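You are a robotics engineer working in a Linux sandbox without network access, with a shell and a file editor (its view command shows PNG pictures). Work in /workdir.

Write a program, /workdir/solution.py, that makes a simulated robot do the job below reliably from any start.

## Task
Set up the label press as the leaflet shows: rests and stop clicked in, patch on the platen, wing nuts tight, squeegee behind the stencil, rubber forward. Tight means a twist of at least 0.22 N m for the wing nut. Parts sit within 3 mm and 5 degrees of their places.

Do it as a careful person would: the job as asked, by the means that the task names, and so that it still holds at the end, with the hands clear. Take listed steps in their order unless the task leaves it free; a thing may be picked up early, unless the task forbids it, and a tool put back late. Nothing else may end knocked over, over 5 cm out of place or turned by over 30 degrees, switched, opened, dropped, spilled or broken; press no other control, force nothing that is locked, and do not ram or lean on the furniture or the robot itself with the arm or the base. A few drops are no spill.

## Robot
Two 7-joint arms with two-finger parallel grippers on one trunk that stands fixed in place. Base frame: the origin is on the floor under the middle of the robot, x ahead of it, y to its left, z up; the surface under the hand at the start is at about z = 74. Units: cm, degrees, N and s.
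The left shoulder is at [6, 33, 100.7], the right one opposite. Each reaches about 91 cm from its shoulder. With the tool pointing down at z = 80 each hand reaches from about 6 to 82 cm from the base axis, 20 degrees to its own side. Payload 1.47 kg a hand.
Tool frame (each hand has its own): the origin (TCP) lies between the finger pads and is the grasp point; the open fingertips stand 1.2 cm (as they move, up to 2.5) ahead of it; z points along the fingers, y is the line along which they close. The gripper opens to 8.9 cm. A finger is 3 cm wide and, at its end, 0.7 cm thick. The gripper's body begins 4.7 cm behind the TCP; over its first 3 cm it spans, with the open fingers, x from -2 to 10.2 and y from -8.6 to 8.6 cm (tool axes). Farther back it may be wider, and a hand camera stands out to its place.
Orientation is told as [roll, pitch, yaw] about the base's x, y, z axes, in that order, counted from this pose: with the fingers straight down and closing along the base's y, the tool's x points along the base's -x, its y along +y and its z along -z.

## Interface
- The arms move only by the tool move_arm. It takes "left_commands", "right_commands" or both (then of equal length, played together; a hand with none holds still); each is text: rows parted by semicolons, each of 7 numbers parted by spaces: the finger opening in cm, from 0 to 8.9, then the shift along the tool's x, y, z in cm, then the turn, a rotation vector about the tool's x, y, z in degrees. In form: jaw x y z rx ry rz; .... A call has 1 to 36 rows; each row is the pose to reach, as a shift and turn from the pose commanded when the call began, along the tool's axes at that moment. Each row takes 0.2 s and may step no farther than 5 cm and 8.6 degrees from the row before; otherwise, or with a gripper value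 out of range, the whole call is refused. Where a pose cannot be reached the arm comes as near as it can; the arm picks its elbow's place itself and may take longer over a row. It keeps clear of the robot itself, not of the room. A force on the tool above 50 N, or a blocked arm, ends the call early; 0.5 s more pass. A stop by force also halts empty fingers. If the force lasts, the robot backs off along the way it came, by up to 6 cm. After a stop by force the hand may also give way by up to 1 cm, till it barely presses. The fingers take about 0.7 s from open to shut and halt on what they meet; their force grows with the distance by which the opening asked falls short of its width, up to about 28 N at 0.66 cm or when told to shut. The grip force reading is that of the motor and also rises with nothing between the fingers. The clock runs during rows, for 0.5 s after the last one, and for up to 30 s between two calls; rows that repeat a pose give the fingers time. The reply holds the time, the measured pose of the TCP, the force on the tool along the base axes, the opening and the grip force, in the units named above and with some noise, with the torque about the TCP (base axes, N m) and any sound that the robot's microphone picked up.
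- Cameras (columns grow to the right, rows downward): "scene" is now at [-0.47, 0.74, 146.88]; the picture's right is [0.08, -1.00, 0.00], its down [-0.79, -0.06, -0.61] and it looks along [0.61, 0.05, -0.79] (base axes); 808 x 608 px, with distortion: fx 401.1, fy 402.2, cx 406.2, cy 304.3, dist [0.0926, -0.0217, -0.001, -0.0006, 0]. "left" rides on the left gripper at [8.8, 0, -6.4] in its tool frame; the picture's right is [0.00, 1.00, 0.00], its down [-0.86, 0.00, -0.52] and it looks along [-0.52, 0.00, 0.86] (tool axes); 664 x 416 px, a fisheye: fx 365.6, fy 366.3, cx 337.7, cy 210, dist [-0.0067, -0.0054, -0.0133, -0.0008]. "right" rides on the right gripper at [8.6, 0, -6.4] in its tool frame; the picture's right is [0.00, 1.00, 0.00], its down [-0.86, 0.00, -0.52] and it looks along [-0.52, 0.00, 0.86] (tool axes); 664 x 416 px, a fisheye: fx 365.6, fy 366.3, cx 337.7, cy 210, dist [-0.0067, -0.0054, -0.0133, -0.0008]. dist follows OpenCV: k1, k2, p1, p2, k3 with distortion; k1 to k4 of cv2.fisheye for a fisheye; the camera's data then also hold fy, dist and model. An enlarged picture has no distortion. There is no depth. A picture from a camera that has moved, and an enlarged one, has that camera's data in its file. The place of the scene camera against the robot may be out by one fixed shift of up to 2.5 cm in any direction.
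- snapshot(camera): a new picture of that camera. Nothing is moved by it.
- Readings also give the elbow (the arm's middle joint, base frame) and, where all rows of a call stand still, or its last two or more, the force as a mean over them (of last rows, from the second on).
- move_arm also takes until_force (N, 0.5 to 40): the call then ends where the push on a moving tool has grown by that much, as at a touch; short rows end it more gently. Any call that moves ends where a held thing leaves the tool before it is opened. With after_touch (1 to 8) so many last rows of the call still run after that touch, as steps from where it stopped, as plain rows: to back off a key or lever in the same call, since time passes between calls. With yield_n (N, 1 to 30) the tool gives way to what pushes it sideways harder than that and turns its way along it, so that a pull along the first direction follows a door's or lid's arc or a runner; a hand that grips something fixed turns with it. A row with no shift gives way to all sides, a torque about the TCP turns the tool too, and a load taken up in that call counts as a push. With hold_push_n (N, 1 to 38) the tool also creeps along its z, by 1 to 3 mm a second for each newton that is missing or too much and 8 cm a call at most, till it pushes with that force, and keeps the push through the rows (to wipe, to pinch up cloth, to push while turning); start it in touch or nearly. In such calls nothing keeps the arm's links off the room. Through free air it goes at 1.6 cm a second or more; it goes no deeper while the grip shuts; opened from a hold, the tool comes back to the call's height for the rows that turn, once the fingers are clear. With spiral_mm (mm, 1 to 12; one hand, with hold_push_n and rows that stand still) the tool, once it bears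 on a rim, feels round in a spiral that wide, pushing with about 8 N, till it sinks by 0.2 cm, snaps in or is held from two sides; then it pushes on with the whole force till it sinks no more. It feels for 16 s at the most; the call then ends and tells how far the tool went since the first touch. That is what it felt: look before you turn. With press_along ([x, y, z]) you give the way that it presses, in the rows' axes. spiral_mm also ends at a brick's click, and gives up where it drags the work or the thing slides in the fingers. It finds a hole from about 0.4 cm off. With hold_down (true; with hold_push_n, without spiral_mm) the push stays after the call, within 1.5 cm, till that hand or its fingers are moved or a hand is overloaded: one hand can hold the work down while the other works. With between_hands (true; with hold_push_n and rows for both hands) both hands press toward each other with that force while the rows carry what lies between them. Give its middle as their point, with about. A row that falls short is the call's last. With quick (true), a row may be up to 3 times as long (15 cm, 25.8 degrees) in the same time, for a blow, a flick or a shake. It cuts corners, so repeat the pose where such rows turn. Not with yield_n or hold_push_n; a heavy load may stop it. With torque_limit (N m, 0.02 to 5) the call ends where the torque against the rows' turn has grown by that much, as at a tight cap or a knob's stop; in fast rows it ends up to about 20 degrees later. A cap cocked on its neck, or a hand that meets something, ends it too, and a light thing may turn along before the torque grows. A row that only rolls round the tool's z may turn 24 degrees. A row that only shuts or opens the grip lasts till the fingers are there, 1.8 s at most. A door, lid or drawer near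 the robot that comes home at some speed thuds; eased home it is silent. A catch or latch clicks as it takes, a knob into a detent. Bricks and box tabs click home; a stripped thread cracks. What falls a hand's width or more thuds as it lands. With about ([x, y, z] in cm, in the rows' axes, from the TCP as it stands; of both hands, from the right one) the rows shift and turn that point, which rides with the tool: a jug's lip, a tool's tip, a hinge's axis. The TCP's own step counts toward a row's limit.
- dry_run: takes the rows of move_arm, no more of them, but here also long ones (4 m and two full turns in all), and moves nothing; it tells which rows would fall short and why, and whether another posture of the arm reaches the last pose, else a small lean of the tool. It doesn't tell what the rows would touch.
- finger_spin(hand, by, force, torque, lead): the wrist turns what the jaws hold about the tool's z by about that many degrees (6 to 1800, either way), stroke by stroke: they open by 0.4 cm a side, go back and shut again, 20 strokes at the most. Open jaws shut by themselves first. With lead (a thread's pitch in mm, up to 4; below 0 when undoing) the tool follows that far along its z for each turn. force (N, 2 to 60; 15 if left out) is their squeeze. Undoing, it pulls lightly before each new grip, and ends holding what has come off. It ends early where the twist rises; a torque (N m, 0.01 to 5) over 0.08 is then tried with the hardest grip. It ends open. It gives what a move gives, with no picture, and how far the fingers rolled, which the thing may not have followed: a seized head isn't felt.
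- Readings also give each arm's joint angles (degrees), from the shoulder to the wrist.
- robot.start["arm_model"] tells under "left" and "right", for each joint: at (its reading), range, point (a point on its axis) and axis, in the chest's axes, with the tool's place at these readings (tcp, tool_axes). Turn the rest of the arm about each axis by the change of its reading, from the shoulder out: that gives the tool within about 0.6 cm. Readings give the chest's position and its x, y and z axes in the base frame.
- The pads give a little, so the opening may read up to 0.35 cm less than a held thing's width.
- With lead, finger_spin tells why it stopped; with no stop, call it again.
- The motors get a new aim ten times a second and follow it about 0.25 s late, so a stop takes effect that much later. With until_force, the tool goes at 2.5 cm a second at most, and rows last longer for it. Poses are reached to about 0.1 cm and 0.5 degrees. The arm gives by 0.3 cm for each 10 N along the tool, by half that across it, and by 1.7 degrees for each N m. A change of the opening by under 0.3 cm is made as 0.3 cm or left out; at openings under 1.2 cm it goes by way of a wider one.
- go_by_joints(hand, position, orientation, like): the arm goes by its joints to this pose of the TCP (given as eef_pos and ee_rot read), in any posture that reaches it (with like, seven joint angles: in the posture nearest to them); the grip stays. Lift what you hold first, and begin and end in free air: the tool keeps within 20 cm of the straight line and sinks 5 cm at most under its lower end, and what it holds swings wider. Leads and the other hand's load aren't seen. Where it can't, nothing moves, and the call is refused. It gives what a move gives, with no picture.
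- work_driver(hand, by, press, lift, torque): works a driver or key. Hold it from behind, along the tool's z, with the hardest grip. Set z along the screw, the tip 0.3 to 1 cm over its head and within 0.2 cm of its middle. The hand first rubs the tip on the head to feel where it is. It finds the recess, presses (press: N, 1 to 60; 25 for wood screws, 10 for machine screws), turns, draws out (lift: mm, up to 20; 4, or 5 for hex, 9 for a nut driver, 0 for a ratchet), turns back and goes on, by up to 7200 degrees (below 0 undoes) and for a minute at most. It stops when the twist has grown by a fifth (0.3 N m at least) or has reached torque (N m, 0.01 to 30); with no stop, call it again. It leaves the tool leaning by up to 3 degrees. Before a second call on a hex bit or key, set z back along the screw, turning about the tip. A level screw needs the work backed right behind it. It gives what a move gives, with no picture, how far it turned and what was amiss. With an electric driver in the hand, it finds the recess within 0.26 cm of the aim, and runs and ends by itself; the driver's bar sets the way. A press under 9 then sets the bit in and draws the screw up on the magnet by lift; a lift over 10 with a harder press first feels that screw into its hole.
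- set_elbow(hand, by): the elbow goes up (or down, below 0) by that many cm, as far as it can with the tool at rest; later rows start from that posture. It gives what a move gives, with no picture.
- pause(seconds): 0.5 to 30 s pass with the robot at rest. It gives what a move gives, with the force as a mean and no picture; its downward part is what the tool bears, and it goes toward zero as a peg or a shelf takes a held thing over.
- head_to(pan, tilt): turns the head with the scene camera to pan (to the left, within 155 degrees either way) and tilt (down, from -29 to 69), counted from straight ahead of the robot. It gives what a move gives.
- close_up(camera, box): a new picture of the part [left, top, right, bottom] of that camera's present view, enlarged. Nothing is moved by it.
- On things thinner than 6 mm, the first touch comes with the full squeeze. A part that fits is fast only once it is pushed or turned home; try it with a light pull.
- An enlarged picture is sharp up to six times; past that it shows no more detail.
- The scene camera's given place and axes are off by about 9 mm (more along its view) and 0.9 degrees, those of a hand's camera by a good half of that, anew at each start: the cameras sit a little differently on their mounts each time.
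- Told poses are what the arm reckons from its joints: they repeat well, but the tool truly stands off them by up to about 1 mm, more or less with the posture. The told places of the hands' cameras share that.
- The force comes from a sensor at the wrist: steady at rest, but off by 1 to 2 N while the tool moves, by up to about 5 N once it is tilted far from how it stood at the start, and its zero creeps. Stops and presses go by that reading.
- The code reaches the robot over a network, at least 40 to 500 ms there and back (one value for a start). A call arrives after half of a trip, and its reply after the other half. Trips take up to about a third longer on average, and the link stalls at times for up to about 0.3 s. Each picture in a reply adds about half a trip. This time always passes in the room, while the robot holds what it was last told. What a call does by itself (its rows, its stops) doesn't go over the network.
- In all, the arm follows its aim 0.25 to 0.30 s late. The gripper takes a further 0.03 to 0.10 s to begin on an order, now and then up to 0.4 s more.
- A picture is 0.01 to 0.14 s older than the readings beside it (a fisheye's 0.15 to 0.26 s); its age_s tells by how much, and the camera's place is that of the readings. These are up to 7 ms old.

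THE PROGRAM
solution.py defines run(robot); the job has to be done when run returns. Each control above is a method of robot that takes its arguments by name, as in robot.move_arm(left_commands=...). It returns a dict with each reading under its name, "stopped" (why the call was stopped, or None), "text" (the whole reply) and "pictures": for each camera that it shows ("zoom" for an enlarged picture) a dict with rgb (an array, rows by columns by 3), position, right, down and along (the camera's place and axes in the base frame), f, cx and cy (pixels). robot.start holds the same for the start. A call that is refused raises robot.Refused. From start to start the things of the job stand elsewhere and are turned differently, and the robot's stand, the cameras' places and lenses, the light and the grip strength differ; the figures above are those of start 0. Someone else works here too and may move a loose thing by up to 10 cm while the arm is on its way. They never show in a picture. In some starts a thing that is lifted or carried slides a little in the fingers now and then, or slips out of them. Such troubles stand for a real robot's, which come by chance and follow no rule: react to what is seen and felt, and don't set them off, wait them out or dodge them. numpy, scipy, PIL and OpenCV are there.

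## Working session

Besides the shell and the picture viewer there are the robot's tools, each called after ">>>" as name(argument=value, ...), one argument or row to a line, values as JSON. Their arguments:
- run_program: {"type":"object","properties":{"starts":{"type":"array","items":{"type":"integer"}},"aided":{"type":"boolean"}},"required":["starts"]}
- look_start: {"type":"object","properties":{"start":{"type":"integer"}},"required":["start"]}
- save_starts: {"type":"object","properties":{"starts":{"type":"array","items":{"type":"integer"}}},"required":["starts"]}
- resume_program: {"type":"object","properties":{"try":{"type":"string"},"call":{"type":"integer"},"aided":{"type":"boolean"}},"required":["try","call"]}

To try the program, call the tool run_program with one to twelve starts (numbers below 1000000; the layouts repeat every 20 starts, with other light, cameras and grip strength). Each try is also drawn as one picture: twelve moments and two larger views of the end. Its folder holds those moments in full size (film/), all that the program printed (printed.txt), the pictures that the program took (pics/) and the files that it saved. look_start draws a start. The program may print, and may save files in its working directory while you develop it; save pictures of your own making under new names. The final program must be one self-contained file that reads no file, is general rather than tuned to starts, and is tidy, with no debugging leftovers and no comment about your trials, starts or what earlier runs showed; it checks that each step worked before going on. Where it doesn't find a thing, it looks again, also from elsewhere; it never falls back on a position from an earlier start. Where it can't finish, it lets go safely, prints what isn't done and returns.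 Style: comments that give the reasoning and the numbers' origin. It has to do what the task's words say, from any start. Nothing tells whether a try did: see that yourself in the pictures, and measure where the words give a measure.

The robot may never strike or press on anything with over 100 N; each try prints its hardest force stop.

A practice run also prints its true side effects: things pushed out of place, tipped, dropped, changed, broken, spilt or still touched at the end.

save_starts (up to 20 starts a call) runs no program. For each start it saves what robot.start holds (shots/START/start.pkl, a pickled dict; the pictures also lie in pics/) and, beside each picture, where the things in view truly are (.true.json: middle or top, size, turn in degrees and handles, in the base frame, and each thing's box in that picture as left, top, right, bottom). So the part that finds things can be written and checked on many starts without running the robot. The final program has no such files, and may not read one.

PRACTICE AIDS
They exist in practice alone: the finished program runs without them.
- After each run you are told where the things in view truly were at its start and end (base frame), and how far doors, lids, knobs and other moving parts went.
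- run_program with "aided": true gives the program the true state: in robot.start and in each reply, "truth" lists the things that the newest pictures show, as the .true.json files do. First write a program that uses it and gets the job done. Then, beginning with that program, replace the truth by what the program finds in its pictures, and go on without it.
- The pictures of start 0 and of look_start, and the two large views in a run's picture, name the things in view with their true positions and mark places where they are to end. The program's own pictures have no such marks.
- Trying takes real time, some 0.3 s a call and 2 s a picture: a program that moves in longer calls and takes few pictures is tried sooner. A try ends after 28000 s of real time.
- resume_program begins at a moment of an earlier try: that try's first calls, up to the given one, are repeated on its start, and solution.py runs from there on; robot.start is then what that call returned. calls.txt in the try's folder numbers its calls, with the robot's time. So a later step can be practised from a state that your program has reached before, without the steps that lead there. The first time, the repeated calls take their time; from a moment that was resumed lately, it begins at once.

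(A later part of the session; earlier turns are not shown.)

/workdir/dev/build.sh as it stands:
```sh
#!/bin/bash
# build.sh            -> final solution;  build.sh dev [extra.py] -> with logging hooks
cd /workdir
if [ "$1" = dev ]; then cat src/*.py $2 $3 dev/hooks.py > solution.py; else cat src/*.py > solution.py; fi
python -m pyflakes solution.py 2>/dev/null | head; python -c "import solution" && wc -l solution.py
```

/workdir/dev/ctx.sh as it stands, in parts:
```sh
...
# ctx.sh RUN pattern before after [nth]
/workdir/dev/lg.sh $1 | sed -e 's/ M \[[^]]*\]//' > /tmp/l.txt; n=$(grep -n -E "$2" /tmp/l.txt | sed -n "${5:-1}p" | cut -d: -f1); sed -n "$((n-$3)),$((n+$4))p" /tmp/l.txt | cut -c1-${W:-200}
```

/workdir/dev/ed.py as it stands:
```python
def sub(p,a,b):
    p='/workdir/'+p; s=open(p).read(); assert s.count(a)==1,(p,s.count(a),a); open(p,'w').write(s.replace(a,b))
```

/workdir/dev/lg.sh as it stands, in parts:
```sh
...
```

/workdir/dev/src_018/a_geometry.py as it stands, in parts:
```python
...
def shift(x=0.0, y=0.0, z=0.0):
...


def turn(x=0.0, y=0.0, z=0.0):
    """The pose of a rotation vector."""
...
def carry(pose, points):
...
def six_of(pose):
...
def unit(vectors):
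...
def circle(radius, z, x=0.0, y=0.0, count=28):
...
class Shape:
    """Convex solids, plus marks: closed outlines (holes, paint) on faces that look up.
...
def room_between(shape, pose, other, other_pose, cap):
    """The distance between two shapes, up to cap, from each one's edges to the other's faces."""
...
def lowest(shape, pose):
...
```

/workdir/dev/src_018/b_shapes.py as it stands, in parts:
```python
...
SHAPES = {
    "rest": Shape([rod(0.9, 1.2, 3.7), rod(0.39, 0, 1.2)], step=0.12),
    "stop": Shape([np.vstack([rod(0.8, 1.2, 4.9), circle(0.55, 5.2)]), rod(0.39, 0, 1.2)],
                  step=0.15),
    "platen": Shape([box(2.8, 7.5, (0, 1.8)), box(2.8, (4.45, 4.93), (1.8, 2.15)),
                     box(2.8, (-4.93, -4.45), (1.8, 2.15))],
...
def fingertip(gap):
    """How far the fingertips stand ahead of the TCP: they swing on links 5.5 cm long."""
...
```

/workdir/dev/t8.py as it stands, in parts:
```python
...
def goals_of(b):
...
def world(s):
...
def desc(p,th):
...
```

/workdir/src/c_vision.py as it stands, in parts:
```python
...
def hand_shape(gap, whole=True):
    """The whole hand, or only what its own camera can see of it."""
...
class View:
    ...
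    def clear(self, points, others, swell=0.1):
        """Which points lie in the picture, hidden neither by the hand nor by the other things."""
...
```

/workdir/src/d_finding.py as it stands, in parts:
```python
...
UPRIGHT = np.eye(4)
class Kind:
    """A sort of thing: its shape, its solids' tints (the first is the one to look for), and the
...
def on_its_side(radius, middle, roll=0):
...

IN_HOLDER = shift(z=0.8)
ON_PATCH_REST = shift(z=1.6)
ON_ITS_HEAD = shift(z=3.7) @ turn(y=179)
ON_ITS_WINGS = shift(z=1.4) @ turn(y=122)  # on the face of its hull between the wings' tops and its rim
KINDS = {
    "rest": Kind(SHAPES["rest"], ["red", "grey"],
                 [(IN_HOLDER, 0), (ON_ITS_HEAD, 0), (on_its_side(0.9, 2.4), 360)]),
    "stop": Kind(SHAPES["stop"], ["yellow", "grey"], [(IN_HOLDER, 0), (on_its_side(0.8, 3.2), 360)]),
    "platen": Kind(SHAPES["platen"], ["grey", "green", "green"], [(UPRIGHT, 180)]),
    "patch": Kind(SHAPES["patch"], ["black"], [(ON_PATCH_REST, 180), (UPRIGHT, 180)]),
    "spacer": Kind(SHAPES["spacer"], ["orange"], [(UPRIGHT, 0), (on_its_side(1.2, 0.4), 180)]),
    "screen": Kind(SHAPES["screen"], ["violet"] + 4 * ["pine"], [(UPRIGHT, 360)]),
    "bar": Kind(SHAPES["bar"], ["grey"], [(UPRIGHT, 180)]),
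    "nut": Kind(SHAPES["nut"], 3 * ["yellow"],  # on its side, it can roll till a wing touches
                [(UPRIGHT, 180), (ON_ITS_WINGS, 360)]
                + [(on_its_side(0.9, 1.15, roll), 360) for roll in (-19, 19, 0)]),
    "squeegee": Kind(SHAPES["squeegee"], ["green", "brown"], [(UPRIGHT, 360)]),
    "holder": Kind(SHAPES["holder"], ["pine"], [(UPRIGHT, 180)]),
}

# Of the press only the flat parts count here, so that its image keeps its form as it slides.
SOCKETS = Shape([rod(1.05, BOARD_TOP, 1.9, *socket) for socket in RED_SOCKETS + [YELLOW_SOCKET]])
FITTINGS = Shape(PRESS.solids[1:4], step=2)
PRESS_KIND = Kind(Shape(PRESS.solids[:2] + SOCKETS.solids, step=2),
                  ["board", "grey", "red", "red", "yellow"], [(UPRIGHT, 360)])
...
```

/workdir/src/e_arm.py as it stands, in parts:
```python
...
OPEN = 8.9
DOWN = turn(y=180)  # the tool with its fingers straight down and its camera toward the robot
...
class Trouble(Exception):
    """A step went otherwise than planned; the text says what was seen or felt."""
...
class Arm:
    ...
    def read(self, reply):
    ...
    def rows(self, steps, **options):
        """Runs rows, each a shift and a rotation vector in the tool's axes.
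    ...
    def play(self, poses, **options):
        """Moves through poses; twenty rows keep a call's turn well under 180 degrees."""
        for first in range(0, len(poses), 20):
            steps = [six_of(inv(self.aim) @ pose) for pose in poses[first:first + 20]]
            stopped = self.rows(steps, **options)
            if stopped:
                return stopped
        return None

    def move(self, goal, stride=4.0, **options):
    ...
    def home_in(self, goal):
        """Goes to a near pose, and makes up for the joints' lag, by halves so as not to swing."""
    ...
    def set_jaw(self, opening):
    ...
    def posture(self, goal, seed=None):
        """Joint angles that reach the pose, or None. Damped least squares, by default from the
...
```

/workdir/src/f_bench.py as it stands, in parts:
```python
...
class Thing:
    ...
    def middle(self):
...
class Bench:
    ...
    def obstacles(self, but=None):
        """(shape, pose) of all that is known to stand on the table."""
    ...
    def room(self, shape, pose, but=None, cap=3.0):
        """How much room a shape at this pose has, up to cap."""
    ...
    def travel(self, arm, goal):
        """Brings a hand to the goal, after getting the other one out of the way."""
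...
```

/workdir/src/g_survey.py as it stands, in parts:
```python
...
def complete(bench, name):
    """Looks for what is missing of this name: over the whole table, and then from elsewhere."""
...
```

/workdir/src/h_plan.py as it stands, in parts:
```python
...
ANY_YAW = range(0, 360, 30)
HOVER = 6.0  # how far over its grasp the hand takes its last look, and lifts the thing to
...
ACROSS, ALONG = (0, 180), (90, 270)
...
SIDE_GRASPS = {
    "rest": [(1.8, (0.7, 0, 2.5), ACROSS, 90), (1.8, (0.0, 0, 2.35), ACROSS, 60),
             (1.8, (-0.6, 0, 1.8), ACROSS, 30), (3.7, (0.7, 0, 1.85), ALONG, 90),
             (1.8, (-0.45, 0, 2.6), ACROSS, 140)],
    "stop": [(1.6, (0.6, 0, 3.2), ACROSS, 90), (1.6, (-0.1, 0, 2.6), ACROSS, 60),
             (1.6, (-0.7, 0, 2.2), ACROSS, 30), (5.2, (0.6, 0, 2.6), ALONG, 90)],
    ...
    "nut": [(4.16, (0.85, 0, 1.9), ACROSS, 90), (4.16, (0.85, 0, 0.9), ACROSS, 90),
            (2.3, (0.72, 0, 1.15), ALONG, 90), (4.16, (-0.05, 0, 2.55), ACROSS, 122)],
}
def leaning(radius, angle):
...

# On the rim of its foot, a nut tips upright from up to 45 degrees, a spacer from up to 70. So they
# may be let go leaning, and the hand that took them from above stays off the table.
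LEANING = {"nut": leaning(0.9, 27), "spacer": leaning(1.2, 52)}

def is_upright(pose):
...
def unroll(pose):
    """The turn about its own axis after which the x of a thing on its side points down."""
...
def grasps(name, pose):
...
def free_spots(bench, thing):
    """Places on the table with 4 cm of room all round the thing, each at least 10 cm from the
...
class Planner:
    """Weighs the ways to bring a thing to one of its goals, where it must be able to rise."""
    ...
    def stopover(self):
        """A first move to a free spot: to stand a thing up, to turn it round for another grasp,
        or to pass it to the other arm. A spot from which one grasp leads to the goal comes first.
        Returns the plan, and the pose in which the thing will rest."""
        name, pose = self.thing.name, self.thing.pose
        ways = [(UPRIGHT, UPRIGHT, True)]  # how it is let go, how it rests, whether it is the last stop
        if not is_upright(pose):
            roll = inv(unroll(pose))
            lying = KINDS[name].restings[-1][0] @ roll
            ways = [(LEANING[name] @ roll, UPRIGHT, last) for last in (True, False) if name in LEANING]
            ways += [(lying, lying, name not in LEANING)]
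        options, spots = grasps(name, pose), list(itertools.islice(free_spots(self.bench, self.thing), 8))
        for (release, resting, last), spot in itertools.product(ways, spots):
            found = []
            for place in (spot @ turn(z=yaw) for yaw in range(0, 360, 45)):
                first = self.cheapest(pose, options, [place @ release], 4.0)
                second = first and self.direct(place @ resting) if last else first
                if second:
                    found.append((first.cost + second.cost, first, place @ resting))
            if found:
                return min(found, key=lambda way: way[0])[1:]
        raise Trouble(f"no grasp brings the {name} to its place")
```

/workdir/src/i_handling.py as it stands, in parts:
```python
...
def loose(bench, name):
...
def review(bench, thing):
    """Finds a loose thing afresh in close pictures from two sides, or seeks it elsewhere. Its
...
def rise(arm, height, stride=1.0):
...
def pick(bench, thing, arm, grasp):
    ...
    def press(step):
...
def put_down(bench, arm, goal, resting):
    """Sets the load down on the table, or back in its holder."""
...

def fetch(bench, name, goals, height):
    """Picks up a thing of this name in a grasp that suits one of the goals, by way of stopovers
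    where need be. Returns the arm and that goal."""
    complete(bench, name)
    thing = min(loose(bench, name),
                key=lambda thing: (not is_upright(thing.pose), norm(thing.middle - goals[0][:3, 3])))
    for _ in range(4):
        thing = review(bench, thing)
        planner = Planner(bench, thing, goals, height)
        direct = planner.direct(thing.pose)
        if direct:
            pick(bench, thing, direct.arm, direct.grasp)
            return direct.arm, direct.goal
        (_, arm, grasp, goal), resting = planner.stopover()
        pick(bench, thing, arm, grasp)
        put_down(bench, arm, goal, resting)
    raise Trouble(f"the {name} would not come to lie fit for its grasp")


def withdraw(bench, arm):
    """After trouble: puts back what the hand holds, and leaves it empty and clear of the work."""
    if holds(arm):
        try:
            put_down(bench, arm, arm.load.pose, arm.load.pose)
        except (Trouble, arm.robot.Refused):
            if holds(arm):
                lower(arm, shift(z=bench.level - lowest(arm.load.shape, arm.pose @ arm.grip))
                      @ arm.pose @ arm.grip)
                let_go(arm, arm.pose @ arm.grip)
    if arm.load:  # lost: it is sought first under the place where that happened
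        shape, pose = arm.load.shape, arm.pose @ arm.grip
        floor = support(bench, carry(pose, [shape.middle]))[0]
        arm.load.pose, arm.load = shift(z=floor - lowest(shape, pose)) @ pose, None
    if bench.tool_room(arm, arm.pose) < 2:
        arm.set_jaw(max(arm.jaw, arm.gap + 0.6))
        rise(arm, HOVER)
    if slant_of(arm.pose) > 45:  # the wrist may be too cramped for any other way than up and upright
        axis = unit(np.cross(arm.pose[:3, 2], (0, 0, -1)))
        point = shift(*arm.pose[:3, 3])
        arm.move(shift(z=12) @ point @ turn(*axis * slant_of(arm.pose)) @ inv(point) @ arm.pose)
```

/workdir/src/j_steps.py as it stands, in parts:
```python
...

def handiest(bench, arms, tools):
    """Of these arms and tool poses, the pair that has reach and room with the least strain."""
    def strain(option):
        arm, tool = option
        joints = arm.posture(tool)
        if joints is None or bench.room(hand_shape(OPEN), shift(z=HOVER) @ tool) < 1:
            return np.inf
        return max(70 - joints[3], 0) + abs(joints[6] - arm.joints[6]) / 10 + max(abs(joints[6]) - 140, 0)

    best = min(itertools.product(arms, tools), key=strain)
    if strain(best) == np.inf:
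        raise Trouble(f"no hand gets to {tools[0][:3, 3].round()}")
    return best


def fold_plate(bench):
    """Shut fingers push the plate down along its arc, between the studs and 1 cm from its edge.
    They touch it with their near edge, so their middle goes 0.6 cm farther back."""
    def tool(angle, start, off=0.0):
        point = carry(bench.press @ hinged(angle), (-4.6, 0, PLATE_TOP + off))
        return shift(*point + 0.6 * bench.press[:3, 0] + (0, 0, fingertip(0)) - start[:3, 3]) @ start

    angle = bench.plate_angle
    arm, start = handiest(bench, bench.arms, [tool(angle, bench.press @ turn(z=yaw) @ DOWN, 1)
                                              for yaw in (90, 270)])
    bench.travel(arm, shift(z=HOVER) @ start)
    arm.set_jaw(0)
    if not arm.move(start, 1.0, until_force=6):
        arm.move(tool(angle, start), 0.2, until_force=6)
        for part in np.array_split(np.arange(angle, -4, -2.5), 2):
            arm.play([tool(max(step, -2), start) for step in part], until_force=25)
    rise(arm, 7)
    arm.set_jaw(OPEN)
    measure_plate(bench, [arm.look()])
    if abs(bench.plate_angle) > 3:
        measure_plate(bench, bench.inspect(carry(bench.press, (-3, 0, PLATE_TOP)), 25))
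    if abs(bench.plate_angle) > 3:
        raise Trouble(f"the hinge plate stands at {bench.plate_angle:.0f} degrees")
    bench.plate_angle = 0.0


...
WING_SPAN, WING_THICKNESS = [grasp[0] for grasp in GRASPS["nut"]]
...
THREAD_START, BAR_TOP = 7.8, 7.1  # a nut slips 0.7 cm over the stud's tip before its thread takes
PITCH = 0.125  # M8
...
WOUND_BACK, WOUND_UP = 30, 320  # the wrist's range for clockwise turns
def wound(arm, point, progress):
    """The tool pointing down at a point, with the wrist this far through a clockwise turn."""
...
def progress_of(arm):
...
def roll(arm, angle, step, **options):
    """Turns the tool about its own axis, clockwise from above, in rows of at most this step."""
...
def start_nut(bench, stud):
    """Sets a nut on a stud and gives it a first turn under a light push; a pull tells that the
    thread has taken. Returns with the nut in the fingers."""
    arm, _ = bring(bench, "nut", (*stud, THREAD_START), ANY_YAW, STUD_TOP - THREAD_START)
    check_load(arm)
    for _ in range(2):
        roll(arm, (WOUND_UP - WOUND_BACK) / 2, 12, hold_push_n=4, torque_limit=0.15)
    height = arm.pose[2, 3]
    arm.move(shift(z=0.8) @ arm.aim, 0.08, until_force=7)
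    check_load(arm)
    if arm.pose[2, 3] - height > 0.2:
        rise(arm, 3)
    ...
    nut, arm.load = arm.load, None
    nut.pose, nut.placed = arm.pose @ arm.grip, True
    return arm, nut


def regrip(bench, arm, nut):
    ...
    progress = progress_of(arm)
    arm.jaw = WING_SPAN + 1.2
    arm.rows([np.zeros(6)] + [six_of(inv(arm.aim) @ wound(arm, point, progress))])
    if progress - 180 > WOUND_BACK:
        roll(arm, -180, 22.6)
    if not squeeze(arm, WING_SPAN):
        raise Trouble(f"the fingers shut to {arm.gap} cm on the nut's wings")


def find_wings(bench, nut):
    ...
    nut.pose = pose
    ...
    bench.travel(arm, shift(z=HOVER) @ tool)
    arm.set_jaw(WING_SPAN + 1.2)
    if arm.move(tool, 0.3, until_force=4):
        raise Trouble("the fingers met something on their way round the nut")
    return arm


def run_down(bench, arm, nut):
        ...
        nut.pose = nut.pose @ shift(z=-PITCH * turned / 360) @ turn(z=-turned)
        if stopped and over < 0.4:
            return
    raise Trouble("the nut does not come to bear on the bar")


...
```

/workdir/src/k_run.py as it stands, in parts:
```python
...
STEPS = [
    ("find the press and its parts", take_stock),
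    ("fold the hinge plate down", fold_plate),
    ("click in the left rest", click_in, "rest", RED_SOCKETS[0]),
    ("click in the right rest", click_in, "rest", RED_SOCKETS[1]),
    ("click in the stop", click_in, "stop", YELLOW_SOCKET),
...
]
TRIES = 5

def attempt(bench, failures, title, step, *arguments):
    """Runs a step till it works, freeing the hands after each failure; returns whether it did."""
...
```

```bash
cd /workdir; cat > /tmp/p4.py <<'EOF'
import sys; sys.path.insert(0,'/workdir/dev')
from ed import sub
s=open('/workdir/src/d_finding.py').read()
a=s.index('IN_HOLDER = '); b=s.index('# Of the press only')
s=s[:a]+'''IN_HOLDER = shift(z=0.8)
ON_PATCH_REST = shift(z=1.6)

# Each face of a thing's hull that lies under its centre of mass is a resting: a part that has
# slipped may land on any. On its side a nut rolls till a wing touches, or tips onto both wings.
KINDS = {
    "rest": Kind(SHAPES["rest"], ["red", "grey"],
                 [(IN_HOLDER, 0), (head_down(3.7), 0), (on_its_side(0.9, 2.4), 360)]),
    "stop": Kind(SHAPES["stop"], ["yellow", "grey"], [(IN_HOLDER, 0), (on_its_side(0.8, 3.2), 360)]),
    "platen": Kind(SHAPES["platen"], ["grey", "green", "green"],
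                   [(UPRIGHT, 180), (on_its_side(2.8, 0.9), 360)]),
    "patch": Kind(SHAPES["patch"], ["black"], [(ON_PATCH_REST, 180), (UPRIGHT, 180)]),
    "spacer": Kind(SHAPES["spacer"], ["orange"], [(UPRIGHT, 0), (on_its_side(1.2, 0.4), 180)]),
    "screen": Kind(SHAPES["screen"], ["violet"] + 4 * ["pine"], [(UPRIGHT, 360)]),
    "bar": Kind(SHAPES["bar"], ["grey"], [(UPRIGHT, 180), (on_its_side(1.2, 0.5), 180)]),
    "nut": Kind(SHAPES["nut"], 3 * ["yellow"],
                [(UPRIGHT, 180), (head_down(2.3), 180), (head_down(1.4, 122), 360)]
                + [(on_its_side(0.9, 1.15, roll), 360) for roll in (-19, 19, 0)]),
    "squeegee": Kind(SHAPES["squeegee"], ["green", "brown"],
                     [(UPRIGHT, 360), (on_its_side(2.1, 0.8), 180)]),
    "holder": Kind(SHAPES["holder"], ["pine"], [(UPRIGHT, 180)]),
}

'''+s[b:]
open('/workdir/src/d_finding.py','w').write(s)
sub('src/d_finding.py','''IN_HOLDER = shift(z=0.8)''','''def head_down(height, tilt=179):
    """Just short of 180 degrees, its x still points down, as on its side."""
    return shift(z=height) @ turn(y=tilt)


IN_HOLDER = shift(z=0.8)''')
sub('src/h_plan.py','''(4.16, (-0.05, 0, 2.55), ACROSS, 122)],''','''(4.16, (-0.05, 0, 2.55), ACROSS, 122),
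            (4.16, (0.2, 0, 1.3), ACROSS, 140)],
    "platen": [(1.8, (-0.8, 0, 0.9), ALONG, 90)],
    "bar": [(1.0, (-0.2, y, 0.5), ALONG, 90) for y in (0, -3, 3)],
    "squeegee": [(1.6, (0.3, y, 0.8), ALONG, 90) for y in (0, -3, 3)],''')
sub('src/h_plan.py','''# On the rim of its foot, a nut tips upright from up to 45 degrees, a spacer from up to 70. So they
# may be let go leaning, and the hand that took them from above stays off the table.
LEANING = {"nut": leaning(0.9, 27), "spacer": leaning(1.2, 52)}''','''# On the edge of its foot, a nut tips upright from up to 45 degrees, the flat parts from about 70.
# So they may be let go leaning, and the hand that took them from above stays off the table.
LEANING = {"nut": leaning(0.9, 27), "spacer": leaning(1.2, 52), "platen": leaning(2.8, 55),
           "bar": leaning(1.2, 55), "squeegee": leaning(2.1, 55)}''')
sub('src/h_plan.py','''        Returns the plan, and the pose in which the thing will rest."""''','''        Returns the plan and the pose in which the thing will rest, or None."""''')
sub('src/h_plan.py','''        raise Trouble(f"no grasp brings the {name} to its place")''','''        return None''')
s=open('/workdir/src/i_handling.py').read()
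a=s.index('def fetch('); b=s.index('def withdraw(')
s=s[:a]+'''def handiest(bench, arms, tools, gap=OPEN):
    """Of these arms and tool poses, the pair that has reach and room with the least strain."""
    def strain(option):
        arm, tool = option
        joints = arm.posture(tool)
        if joints is None or bench.room(hand_shape(OPEN), shift(z=HOVER) @ tool) < 1:
            return np.inf
        return max(70 - joints[3], 0) + abs(joints[6] - arm.joints[6]) / 10 + max(abs(joints[6]) - 140, 0)

    best = min(itertools.product(arms, tools), key=strain, default=None)
    if best is None or strain(best) == np.inf:
        raise Trouble("no hand has the reach and the room for it")
    return best


def drag_clear(bench, thing):
    """Shut fingertips bear on a thing that no grasp suits and draw it 4 cm toward more room, and
    toward the middle of the arms' reach. If it leans on another, it falls flat on the way."""
    def rate(way):
        rooms = [min(room_between(thing.shape, shift(*way * part) @ thing.pose, *wall, 2.5) for wall in walls)
                 for part in (0.25, 0.5, 0.75, 1)]
        return sum(rooms) + 10 * min(*rooms, 0) + 0.1 * way @ unit((45, 0, 0) - thing.middle * (1, 1, 0))

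    if thing.name in ("rest", "stop") and is_upright(thing.pose):  # it would take its holder along
        raise Trouble(f"no grasp gets the {thing.name} out of its hole")
    heights = carry(thing.pose, thing.shape.corners)[:, 2]
    walls = [(Shape([solid], step=0.5), pose) for shape, pose in bench.obstacles(thing)
             for solid in shape.solids if carry(pose, solid)[:, 2].max() > heights.min() + 0.4]
    way = max(circle(4, 0), key=rate)
    tools = [shift(*thing.middle[:2], heights.max() + fingertip(0)) @ turn(z=yaw) @ DOWN for yaw in ANY_YAW]
    arm, tool = handiest(bench, bench.arms, [
        tool for tool in tools
        if all(bench.room(hand_shape(0), shift(*way * part) @ tool, thing) > 0.1 for part in (0, 0.5, 1))])
    bench.travel(arm, shift(z=HOVER) @ tool)
    arm.set_jaw(0)
    arm.home_in(shift(z=1) @ tool)
    if arm.move(shift(z=heights.min() - heights.max()) @ tool, 0.15, until_force=3):
        arm.move(shift(*way) @ arm.pose, 0.4, hold_push_n=4, until_force=12)
        thing.pose = shift(*(arm.pose - tool)[:2, 3]) @ thing.pose
    rise(arm, HOVER)


def fetch(bench, name, goals, height):
    """Picks up a thing of this name in a grasp that suits one of the goals, by way of stopovers
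    where need be. Returns the arm and that goal."""
    complete(bench, name)
    thing = min(loose(bench, name),
                key=lambda thing: (not is_upright(thing.pose), norm(thing.middle - goals[0][:3, 3])))
    for _ in range(6):
        thing = review(bench, thing)
        planner = Planner(bench, thing, goals, height)
        misses = sum(norm(goal[:2, 3] - thing.middle[:2]) < 2.5 for _, goal in bench.mishaps)
        direct = misses != 3 and planner.direct(thing.pose)
        if direct:
            pick(bench, thing, direct.arm, direct.grasp)
            return direct.arm, direct.goal
        stopover = misses != 3 and planner.stopover()
        if stopover:
            (_, arm, grasp, goal), resting = stopover
            pick(bench, thing, arm, grasp)
            put_down(bench, arm, goal, resting)
        else:  # also after three misses at one spot: it may not lie as it seems to
            drag_clear(bench, thing)
    raise Trouble(f"the {name} would not come to lie fit for its grasp")


'''+s[b:]
s=s.replace('def handiest(bench, arms, tools, gap=OPEN)','def handiest(bench, arms, tools)')
open('/workdir/src/i_handling.py','w').write(s)
s=open('/workdir/src/j_steps.py').read()
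a=s.index('def handiest('); b=s.index('def fold_plate(')
open('/workdir/src/j_steps.py','w').write(s[:a]+s[b:])
sub('src/k_run.py','TRIES = 5','TRIES = 7')
# nuts
sub('src/j_steps.py','''    nut.pose, nut.placed = arm.pose @ arm.grip, True
''','''    nut.pose, nut.placed = arm.pose @ arm.grip, True
    nut.pose[2, 3] = arm.press[2, 3] + THREAD_START - PITCH * (progress_of(arm) - WOUND_BACK) / 360
''')
sub('src/j_steps.py','''    arm.jaw = WING_SPAN + 1.2
    arm.rows([np.zeros(6)] + [six_of(inv(arm.aim) @ wound(arm, point, progress))])
    if progress - 180 > WOUND_BACK:
        roll(arm, -180, 22.6)
''','''    arm.set_jaw(WING_SPAN + 1.2)
    if progress - 180 > WOUND_BACK:
        roll(arm, -180, 22.6)
    arm.home_in(wound(arm, point, progress_of(arm)))
''')
sub('src/j_steps.py','''        if stopped and over < 0.4:
            return
''','''        over -= PITCH * turned / 360
        if stopped and (over < 0.1 or over < 0.4 and turned < 25):  # a stop on the way may be chatter
            return
''')
EOF
python /tmp/p4.py; dev/build.sh dev; cat dev/t8.py; python - <<'EOF'
import sys; sys.path.insert(0,'/workdir/dev')
from lab import *
name='nut'; rest=head_down(2.3)
for tips,sl in (((0.2,0,1.3),140),((0,0,1.1),140),((-0.3,0,1.2),140),((-0.45,0,1.2),140),((-0.45,0,1.25),140),((-0.5,0,1.25),142)):
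    SIDE_GRASPS['nut'][-1]=(4.16,tips,ACROSS,sl)
    for g in grasps(name,rest)[-2:]:
        ly=KINDS[name].restings[-1][0]@inv(unroll(rest))
        # depth of the wing tip's contact line under the pad's end
        P=carry(inv(g.pose),[(0,2.08,1.22),(0,2.03,2.05)]); 
        print(tips,sl,[round(min(lowest(hand_shape(round(w,1)),T@g.pose) for w in (g.width,g.width+1.4)),2) for T in (rest,ly)], 'overlap',(fingertip(4.16)-P[:,2]).round(2),P[:,0].round(2))
EOF
```

```text
2019 solution.py
from prep import *
class FakeRobot:
    start=pickle.load(open('/workdir/shots/0/start.pkl','rb'))
def goals_of(b):
    P=b.press; any_=lambda x,y,z:[P@shift(x,y,z)@turn(z=a) for a in ANY_YAW]; two=lambda x,z:[P@shift(x,0,z)@turn(z=a) for a in (0,180)]
    return ([('stop',any_(*YELLOW_SOCKET,1.),2.8)]+[('rest',any_(*s,1.),2.8) for s in RED_SOCKETS]+[('platen',two(-15.1,1.8),3.3),('patch',two(-15.1,3.8),3)]
      +[('spacer',any_(*s,3.5),7) for s in STUDS]+[('screen',[P@shift(-11.95,0,4.3)],6.2),('bar',two(-4,6.1),4.4)]+[('nut',any_(*s,7.1),3.4) for s in STUDS]+[('squeegee',[P@shift(-9.2,0,4.45)],4.7)])
def world(s):
    T=truth(s); b=Bench(FakeRobot); piv=[e for e in T if 'pivot' in e][0]['pivot']; b.press=shift(*piv[:2],74); b.plate_angle=0
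    l=[e for e in T if 'leaf' in e['name']]
    b.leaflet=shift(*l[0]['centre'][:2],74)@turn(z=l[0]['yaw']+90)@shift(x=-9.65) if l else b.press@{0:shift(10.3,-11.2)@turn(z=-6),1:shift(11.3,-10.4)@turn(z=-10),9:shift(13.3,7.8),17:shift(7.6,-9.8)@turn(z=-9)}.get(s,shift(13,0))
    for e in T:
        if e['name'] in KIND:
            p=true_pose(e)
            if e['name']=='wing nut' and e['tilt']>45 and p[2,0]>0: p=p@turn(z=180)
            if not any(t.name==KIND[e['name']] and norm(t.pose[:3,3]-p[:3,3])<1 for t in b.things): b.things.append(Thing(KIND[e['name']],p))
    return b
def desc(p,th):
    a=p.arm; A=th.pose@p.grasp.pose; B=p.goal@p.grasp.pose
    return f"{a.side[0]}{p.cost:.1f}"+(f"/{np.degrees(np.arccos(-A[2,2])):.0f}/{np.degrees(np.arccos(-B[2,2])):.0f}" if min(A[2,2],B[2,2])>-.99 or max(A[2,2],B[2,2])>-.99 else '')
if __name__=='__main__':
  for s in map(int,sys.argv[1:]):
    b=world(s); t=time.time(); out=[]
    for n,G,rise in goals_of(b):
        th=[x for x in b.things if x.name==n and not x.placed][0]; txt=n[:3]+':'
        for _ in range(3):
            pl=Planner(b,th,G,rise); p=pl.direct(th.pose)
            if p: txt+=desc(p,th); th.pose=p.goal; th.placed=True; break
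            try: p,r=pl.stopover()
            except Trouble: txt+='FAIL'; th.pose=G[0]; th.placed=True; break
            txt+=desc(p,th)+f'@{r[0,3]:.0f},{r[1,3]:.0f}>'; th.pose=r
        out.append(txt)
    print(s,' '.join(out),round(time.time()-t),flush=True)
(0.2, 0, 1.3) 140 [np.float64(0.12), np.float64(-2.09)] overlap [ 0.19 -0.45] [-0.1  -0.64]
(0.2, 0, 1.3) 140 [np.float64(0.12), np.float64(-0.4)] overlap [ 0.19 -0.45] [0.1  0.64]
(0, 0, 1.1) 140 [np.float64(0.32), np.float64(-1.89)] overlap [-0.09 -0.73] [-0.08 -0.61]
(0, 0, 1.1) 140 [np.float64(0.32), np.float64(-0.2)] overlap [-0.09 -0.73] [0.08 0.61]
(-0.3, 0, 1.2) 140 [np.float64(0.23), np.float64(-1.59)] overlap [-0.21 -0.84] [ 0.22 -0.32]
(-0.3, 0, 1.2) 140 [np.float64(0.23), np.float64(0.1)] overlap [-0.21 -0.84] [-0.22  0.32]
(-0.45, 0, 1.2) 140 [np.float64(0.23), np.float64(-1.44)] overlap [-0.3  -0.94] [ 0.33 -0.2 ]
(-0.45, 0, 1.2) 140 [np.float64(0.23), np.float64(0.25)] overlap [-0.3  -0.94] [-0.33  0.2 ]
(-0.45, 0, 1.25) 140 [np.float64(0.18), np.float64(-1.44)] overlap [-0.27 -0.9 ] [ 0.36 -0.17]
(-0.45, 0, 1.25) 140 [np.float64(0.18), np.float64(0.25)] overlap [-0.27 -0.9 ] [-0.36  0.17]
(-0.5, 0, 1.25) 142 [np.float64(0.23), np.float64(-1.87)] overlap [-0.28 -0.94] [ 0.41 -0.1 ]
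(-0.5, 0, 1.25) 142 [np.float64(0.23), np.float64(0.27)] overlap [-0.28 -0.94] [-0.41  0.1 ]
```

```bash
cd /workdir; cat > /tmp/p5.py <<'EOF'
import sys; sys.path.insert(0,'/workdir/dev')
from ed import sub
sub('src/h_plan.py','(4.16, (0.2, 0, 1.3), ACROSS, 140)','(4.16, (-1.1, 0, 1.95), ACROSS, 180)')
sub('src/h_plan.py','''            ways += [(lying, lying, name not in LEANING)]
''','''            ways += [(lying, lying, name not in LEANING)]
            if name == "nut":  # on its head it is too low for a slanted grasp, and is only toppled
                ways += [(head_down(2.1, 150) @ roll, head_down(1.4, 122) @ roll, False)]
''')
sub('dev/t8.py','''            try: p,r=pl.stopover()
            except Trouble: txt+='FAIL'; th.pose=G[0]; th.placed=True; break''','''            try: p,r=pl.stopover()
            except TypeError: txt+='FAIL'; th.pose=G[0]; th.placed=True; break''')
EOF
python /tmp/p5.py; cat > dev/t12.py <<'EOF'
"""planner from every resting"""
from t8 import *
b=world(2); GO={n:(G,r) for n,G,r in goals_of(b)}
for name in ('nut','rest','bar','squeegee','platen','spacer','stop'):
    th=[x for x in b.things if x.name==name][0]; keep=th.pose; spot=next(free_spots(b,th))
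    for k,(rest,_) in enumerate(KINDS[name].restings[1:]):
      for yaw in (20,140,260):
        th.pose=spot@turn(z=yaw)@rest; txt=''; t=time.time()
        for _ in range(5):
            pl=Planner(b,th,*GO[name]); p=pl.direct(th.pose)
            if p: txt+=desc(p,th); break
            w=pl.stopover()
            if not w: txt+='NONE'; break
            p,r=w; txt+=desc(p,th)+f'@{r[0,3]:.0f},{r[1,3]:.0f} tilt {np.degrees(np.arccos(r[2,2])):.0f} > '; th.pose=r
        print(name,'tilt %.0f'%np.degrees(np.arccos(rest[2,2])),yaw,txt,round(time.time()-t),flush=True)
    th.pose=keep
EOF
cd dev; timeout 570 python t12.py
```

```text
nut tilt 179 20 r0.5/1/30@43,-12 tilt 122 > r0.5/0/32@44,-12 tilt 90 > l1.1/0/63@43,-12 tilt 0 > r0.7 19
nut tilt 179 140 r0.5/1/30@43,-12 tilt 122 > r0.4/0/32@44,-12 tilt 90 > l1.1/0/63@43,-12 tilt 0 > r0.7 16
nut tilt 179 260 r0.5/1/30@43,-12 tilt 122 > r0.4/0/32@44,-12 tilt 90 > l1.1/0/63@43,-12 tilt 0 > r0.7 19
nut tilt 122 20 r0.6/0/32@42,-12 tilt 90 > l1.1/0/63@43,-12 tilt 0 > r0.7 10
nut tilt 122 140 r0.5/0/32@44,-12 tilt 90 > l1.1/0/63@43,-12 tilt 0 > r0.7 8
nut tilt 122 260 r0.4/0/32@44,-12 tilt 90 > l1.1/0/63@43,-12 tilt 0 > r0.7 11
nut tilt 90 20 l1.1/0/63@43,-12 tilt 0 > r0.7 3
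nut tilt 90 140 r1.6/0/63@43,-12 tilt 0 > l0.6 2
nut tilt 90 260 l1.1/0/63@43,-12 tilt 0 > r0.7 3
nut tilt 90 20 l1.1/0/63@43,-12 tilt 0 > r0.7 3
nut tilt 90 140 r1.6/0/63@43,-12 tilt 0 > l0.6 2
nut tilt 90 260 l1.1/0/63@43,-12 tilt 0 > r0.7 3
nut tilt 90 20 l1.1/0/63@43,-12 tilt 0 > r0.7 3
nut tilt 90 140 r1.6/0/63@43,-12 tilt 0 > l0.6 2
nut tilt 90 260 l1.1/0/63@43,-12 tilt 0 > r0.7 3
rest tilt 179 20 l2.1/39/50@41,-13 tilt 90 > r0.6/30/60 7
rest tilt 179 140 NONE 2
rest tilt 179 260 r1.3/39/50@41,-13 tilt 90 > r0.6/30/60 6
rest tilt 90 20 r0.6/30/60 2
rest tilt 90 140 r0.6/30/60 2
rest tilt 90 260 r0.6/30/60 1
bar tilt 90 20 r0.2/0/35@33,-40 tilt 0 > r0.6 1
bar tilt 90 140 r0.2/0/35@33,-40 tilt 0 > r0.6 1
bar tilt 90 260 r0.1/0/35@32,-38 tilt 0 > r0.5 1
squeegee tilt 90 20 r0.5/0/35@34,-12 tilt 0 > r0.7 2
squeegee tilt 90 140 r0.4/0/35@34,-12 tilt 0 > r0.8 1
squeegee tilt 90 260 r0.5/0/35@34,-12 tilt 0 > r0.7 2
platen tilt 90 20 r0.2/0/35@31,-38 tilt 0 > r0.5 1
platen tilt 90 140 r0.2/0/35@31,-38 tilt 0 > r0.5 1
platen tilt 90 260 r0.1/0/35@31,-38 tilt 0 > r0.5 1
spacer tilt 90 20 r0.6/0/38@42,-15 tilt 0 > l0.7 5
spacer tilt 90 140 r0.4/0/38@42,-15 tilt 0 > l0.7 5
spacer tilt 90 260 r0.4/0/38@42,-15 tilt 0 > l0.7 4
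stop tilt 90 20 r0.5/30/60 2
stop tilt 90 140 r0.5/30/60 2
stop tilt 90 260 r0.5/30/60 1
```

```bash
cd /workdir; cat dev/mkres.py; cat > dev/x7.py <<'EOF'

# ===== experiment: go on from a step =====
def run(robot):
    bench, failures = Bench(robot), (Trouble, robot.Refused)
    P=[t.name for t in bench.things if t.placed]; first=2+len(P); once=[1]
    def wary(step):
        def g(bench,*a):
            if once: once.clear(); bench.mishaps.append(bench.errand)
            return step(bench,*a)
        return g
    for title,step,*a in STEPS[first:first+_COUNT]:
        if not attempt(bench, failures, title, wary(step), *a): print('gave up'); break
_COUNT=1
EOF
python dev/mkres.py 020_start418 790; dev/build.sh dev dev/x7.py dev/state.py
```

```text
"""mkres.py RUN CALL -> dev/state.py: the bench as it was at the last picture at or before CALL+1"""
import sys,pickle,base64,zlib,glob,numpy as np
run,call=sys.argv[1],int(sys.argv[2]); start=int(run.split('start')[1])
V=[v for v in pickle.load(open(f'/workdir/runs/{run}/views.pkl','rb')) if v['n']<=call+1]
import os
f=f'/workdir/runs/{run}/start.pkl'
S=pickle.load(open(f if os.path.exists(f) else f'/workdir/shots/{start}/start.pkl','rb'))
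def L(x):
    if isinstance(x,np.ndarray): return ('A',x.tolist())
    if isinstance(x,dict): return {k:L(v) for k,v in x.items()}
    if isinstance(x,(list,tuple)): return [L(v) for v in x]
    return float(x) if isinstance(x,np.floating) else x
arms={s:{k:[v for v in V if v['side']==s][-1][k] for k in('mount','tones','press')} for s in('left','right')}
st=L(dict(call=call,model=S['arm_model'],chest=S['chest position'],arms=arms,bench=V[-1]['bench'])) 
open('/workdir/dev/state.py','w').write('\n_STATE=%r\n'%st)
print(V[-1]['n'],[(t[0],t[2]) for t in V[-1]['bench']['things']])
790 [('holder', False), ('rest', True), ('rest', True), ('stop', True), ('platen', True), ('patch rest', False), ('patch', True), ('spacer', True), ('spacer', True), ('screen', True), ('bar', True), ('nut', True), ('nut', True), ('squeegee', False)]
2036 solution.py
```

>>> resume_program(
  try="020_start418",
  call=788,
  aided=true,
)

```text
start 418: the program ran to its end; ended at 1652 s after 115 calls; force stops 0; side effects: none; picture: runs/021_start418/film.png
truly, at the start (base frame, cm): white platen middle [33.1, 35.7, 75.1], turned -100.0 degrees; black patch middle [45.1, -35.3, 75.8], turned -71.0 degrees; orange spacer middle [62.4, -15.0, 74.4], turned 163.0 degrees; orange spacer middle [65.9, -32.5, 74.4], turned 121.0 degrees; violet label screen middle [53.6, 39.6, 74.9], turned 117.0 degrees; clamp bar middle [26.5, 15.8, 74.5], turned 74.0 degrees; label squeegee middle [33.1, -28.2, 74.8], turned 149.0 degrees; red screen rest middle [51.6, -14.5, 76.6], turned -71.0 degrees; red screen rest middle [53.2, -19.3, 76.6], turned -71.0 degrees; yellow side stop middle [54.8, -24.0, 77.4], turned -71.0 degrees; wing nut middle [38.9, -16.3, 75.1], turned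 -108.0 degrees; wing nut middle [46.0, -26.0, 75.1], turned -103.0 degrees; blue hinge plate middle [54.1, 5.0, 79.3], turned to 70.0 degrees (shut 0.0, open 70.0); patch rest middle [45.1, -35.3, 74.8], turned -71.0 degrees; stop holder middle [53.2, -19.3, 75.0], turned -71.0 degrees
truly, at the end (base frame, cm): white platen middle [39.5, 5.0, 76.9], turned 90.0 degrees; black patch middle [39.6, 4.9, 77.8], turned 90.0 degrees; orange spacer middle [50.6, -0.5, 77.9], turned 162.0 degrees; orange spacer middle [50.6, 10.5, 77.9], turned 153.0 degrees; violet label screen middle [42.7, 5.0, 79.2], turned -90.0 degrees; clamp bar middle [50.6, 4.9, 80.6], turned 91.0 degrees; label squeegee middle [45.5, 4.9, 79.3], turned -90.0 degrees; red screen rest middle [33.8, 12.0, 76.4], turned -21.0 degrees; red screen rest middle [33.8, -2.0, 76.4], turned -39.0 degrees; yellow side stop middle [45.0, -6.0, 77.2], turned -62.0 degrees; wing nut middle [50.6, -0.5, 82.2], turned 63.0 degrees; wing nut middle [50.6, 10.5, 82.2], turned 81.0 degrees; blue hinge plate middle [52.5, 5.0, 77.5], turned to -0.0 degrees (shut 0.0, open 70.0); stop holder middle [53.2, -19.6, 75.0], turned -71.0 degrees; press leaflet middle [76.9, 2.5, 87.3], turned -88.0 degrees; patch rest middle [45.1, -35.3, 74.8], turned -71.0 degrees
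truly, parts that move: blue hinge plate turns from 0 (shut) to 70 (open) degrees: 70 at the start, 0 to 70 on the way, -0 at the end
```

```bash
cd /workdir; dev/lg.sh 021_start418 | sed -e 's/ M \[[^]]*\]//' | grep -v 'go_b\|picture' | grep -E -v '^ #.*jaw \[8.900\]' | cut -c1-190 | head -70
```

```text
CHECK squeegee 3 score 0.03 share 0.09 miss [0.35 0.19 -6.52] fit vs truth [-1.11 16.76 3.82] tilt 143 goal vs truth [-1.46 16.57 3.82] tilt 143
 finds squeegee [(0.72 -7.7 -16.6 1.3 up) (0.72 -7.7 -16.6 1.3 up) (0.72 -7.7 -16.6 1.3 up) (0.72 -7.7 -16.6 1.3 up)] vs truth [0.1 -0. -0.17] tilt 143
 #826 1497s r 2 jaw [0] [-7.68 -16.48 11.52] [-0.3 0.2 -180.0] F [0.3 0.5 -0.2] gap 0
 #827 1499s r 5 jaw [0] [-7.67 -16.5 6.47] [-0.2 0 180.0] F [0.4 0.7 0.3] gap 0
 #828 1501s r 20 jaw [0] {uf: 3} [-7.67 -16.46 5.52] [-0.2 0 180.0] F [0 0.2 -0.3] gap 0 STOP row 9 touch
 #829 1504s r 11 jaw [0] {push: 4 uf: 12} [-11.69 -16.45 4.08] [-0.2 0.1 -180.0] F [0.6 0.6 -0.5] gap 0
 #830 1506s r 6 jaw [0] [-11.66 -16.5 10.16] [-0.2 0.1 179.9] F [0.2 0.3 0.3] gap 0
 finds squeegee [(0.73 -8.4 -16.2 0.8 up) (0.72 -8.4 -16.2 0.6 up) (0.72 -8.4 -16.2 0.6 up) (0.72 -8.4 -16.2 0.6 up)] vs truth [0.13 0.07 0.07] tilt 180
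PICK squeegee right cost 9 width 4.2 [-8.43 -16.2 0.81]
 confirm squeegee [0.05 0.03 0. 0. 0. -0.08] vs truth [0.17 0.02 0.07] tilt 180 score 0.78
 #849 1553s r 2 jaw [4.700] [-11.35 -16.95 8.93] [0 -0.1 -166.1] F [0.7 0.2 0.6] gap 4.71
 #850 1555s r 4 jaw [4.700] [-11.32 -17.02 5.89] [0 -0.1 -166.1] F [0.6 -0.2 0] gap 4.71
 #851 1557s r 10 jaw [4.700] {uf: 4} [-11.3 -16.99 2.87] [0 -0.1 -166.1] F [0.3 0 -0.1] gap 4.71
 #852 1559s r 2 jaw [3.400] [-11.29 -16.99 2.89] [0 0 -166.1] F [0.4 0.2 0] gap 4.22
 #855 1562s r 6 jaw [3.400] [-11.32 -17.02 4.44] [0 0 -166.1] F [0.5 0.7 0.2] gap 4.22
 #856 1563s r 5 jaw [3.400] [-11.34 -17.03 8.89] [0 -0.1 -166.1] F [0.7 0.2 -0.4] gap 4.22
 inhand (0.81 -0.01 0 0.25)
 #857 1565s r 6 jaw [3.400] [-16.78 -24.7 10.92] [-0.2 -0.4 -134.9] F [0.6 0.4 0.3] gap 4.22
 #858 1566s r 1 jaw [3.400] [-16.73 -24.75 7.01] [-0.2 -0.3 -135.0] F [0.4 0.5 -0.7] gap 4.22
 watch squeegee fits [0.79 0.79 0.79 0.72 0.72] first (-0.04 0.01 0.02) vs truth [0.08 0.07 0.07] tilt 180
 #861 1569s r 3 jaw [3.400] [-16.81 -24.73 4.62] [0.1 -0.1 -134.9] F [0.7 0.4 -0.3] gap 4.22
 #862 1572s r 15 jaw [3.400] {uf: 4} [-16.77 -24.67 2.91] [0.1 0 -134.9] F [1.0 0.3 0.1] gap 4.22 STOP row 14 touch
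 lower left 0.02
 #863 1574s r 2 jaw [4.820] [-16.77 -24.67 2.91] [0.1 0 -134.9] F [1.0 0.1 0.5] gap 4.79
 #864 1576s r 7 jaw [4.820] [-16.75 -24.7 8.91] [0.1 0 -134.9] F [0.9 0.1 0.4] gap 4.79
 finds squeegee [(0.73 -14.7 -22.5 0.8 up) (0.72 -14.7 -22.6 0.6 up) (0.72 -14.7 -22.6 0.6 up) (0.72 -14.7 -22.6 0.6 up)] vs truth [0.1 0.15 0.07] tilt 180
PICK squeegee right cost 0 width 4.2 [-14.66 -22.51 0.81]
 confirm squeegee [0.06 0.03 0. 0. 0. -0.32] vs truth [0.16 0.13 0.07] tilt 180 score 0.80
 #885 1622s r 2 jaw [5.600] [-14.66 -22.53 9.07] [0.1 -0.1 -134.5] F [0.7 0.2 0.2] gap 5.59
 #886 1623s r 4 jaw [5.600] [-14.63 -22.54 6.12] [0.2 0 -135.0] F [0.7 0 0.2] gap 5.59
 #887 1626s r 10 jaw [5.600] {uf: 4} [-14.6 -22.53 3.08] [0.2 0 -135.0] F [0.7 0.1 0] gap 5.59
 #888 1628s r 2 jaw [3.400] [-14.59 -22.54 3.1] [0.2 0 -135.0] F [0.6 -0.2 0] gap 4.22
 #891 1631s r 6 jaw [3.400] [-14.65 -22.54 4.61] [0.2 0.1 -135.0] F [0.3 0.3 -0.5] gap 4.22
 #892 1633s r 5 jaw [3.400] [-14.62 -22.57 9.08] [-0.1 -0.2 -135.0] F [0.2 0.3 0.1] gap 4.22
 inhand (0.75 -0.21 0.01 0.31)
 #893 1636s r 9 jaw [3.400] [-9.1 -0.06 15.09] [0 0 -90.0] F [0.8 0.2 0.3] gap 4.22
 #894 1636s r 1 jaw [3.400] [-9.14 0.02 12.34] [0.1 0.1 -90.1] F [0.6 0.5 0.1] gap 4.22
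 watch squeegee fits [0.79 0.79 0.79 0.55 0.56] first (-0.14 0.01 -0.02) vs truth [-0. 0.27 0.1] tilt 180
 press [0.04 0.05 0. 0. 0. 0.06] abs [54.67 5.13 74.07]
 #897 1639s r 2 jaw [3.400] [-9.07 0. 10.73] [0 0 -90.1] F [0.6 0.1 -0.3] gap 4.22
 #898 1640s r 1 jaw [3.400] [-9.19 0.02 10.77] [0 0 -90.1] F [0.4 0.6 -0.1] gap 4.22
 #899 1644s r 20 jaw [3.400] {uf: 4} [-9.12 0.04 7.89] [0 0 -90.1] F [1.0 0.4 -0.1] gap 4.22
 #900 1646s r 5 jaw [3.400] {uf: 4} [-9.18 0.03 7.65] [0 0 -90.1] F [0.9 0.2 0.4] gap 4.22 STOP row 4 touch
 lower left 0.11
 #901 1647s r 2 jaw [4.820] [-9.18 0.03 7.65] [0 0 -90.1] F [0.4 0.3 0.3] gap 4.79
 #902 1649s r 7 jaw [4.820] [-9.2 0.09 13.63] [0 0 -90.1] F [0.5 0.3 0.1] gap 4.79
CHECK squeegee 1 score 0.84 share 0.79 miss [0.03 -0.13 -0.26] fit vs truth [0. 0.08 0.02] tilt 180 goal vs truth [-0.03 0.21 0.02] tilt 180
cpu 59 MB 159
```

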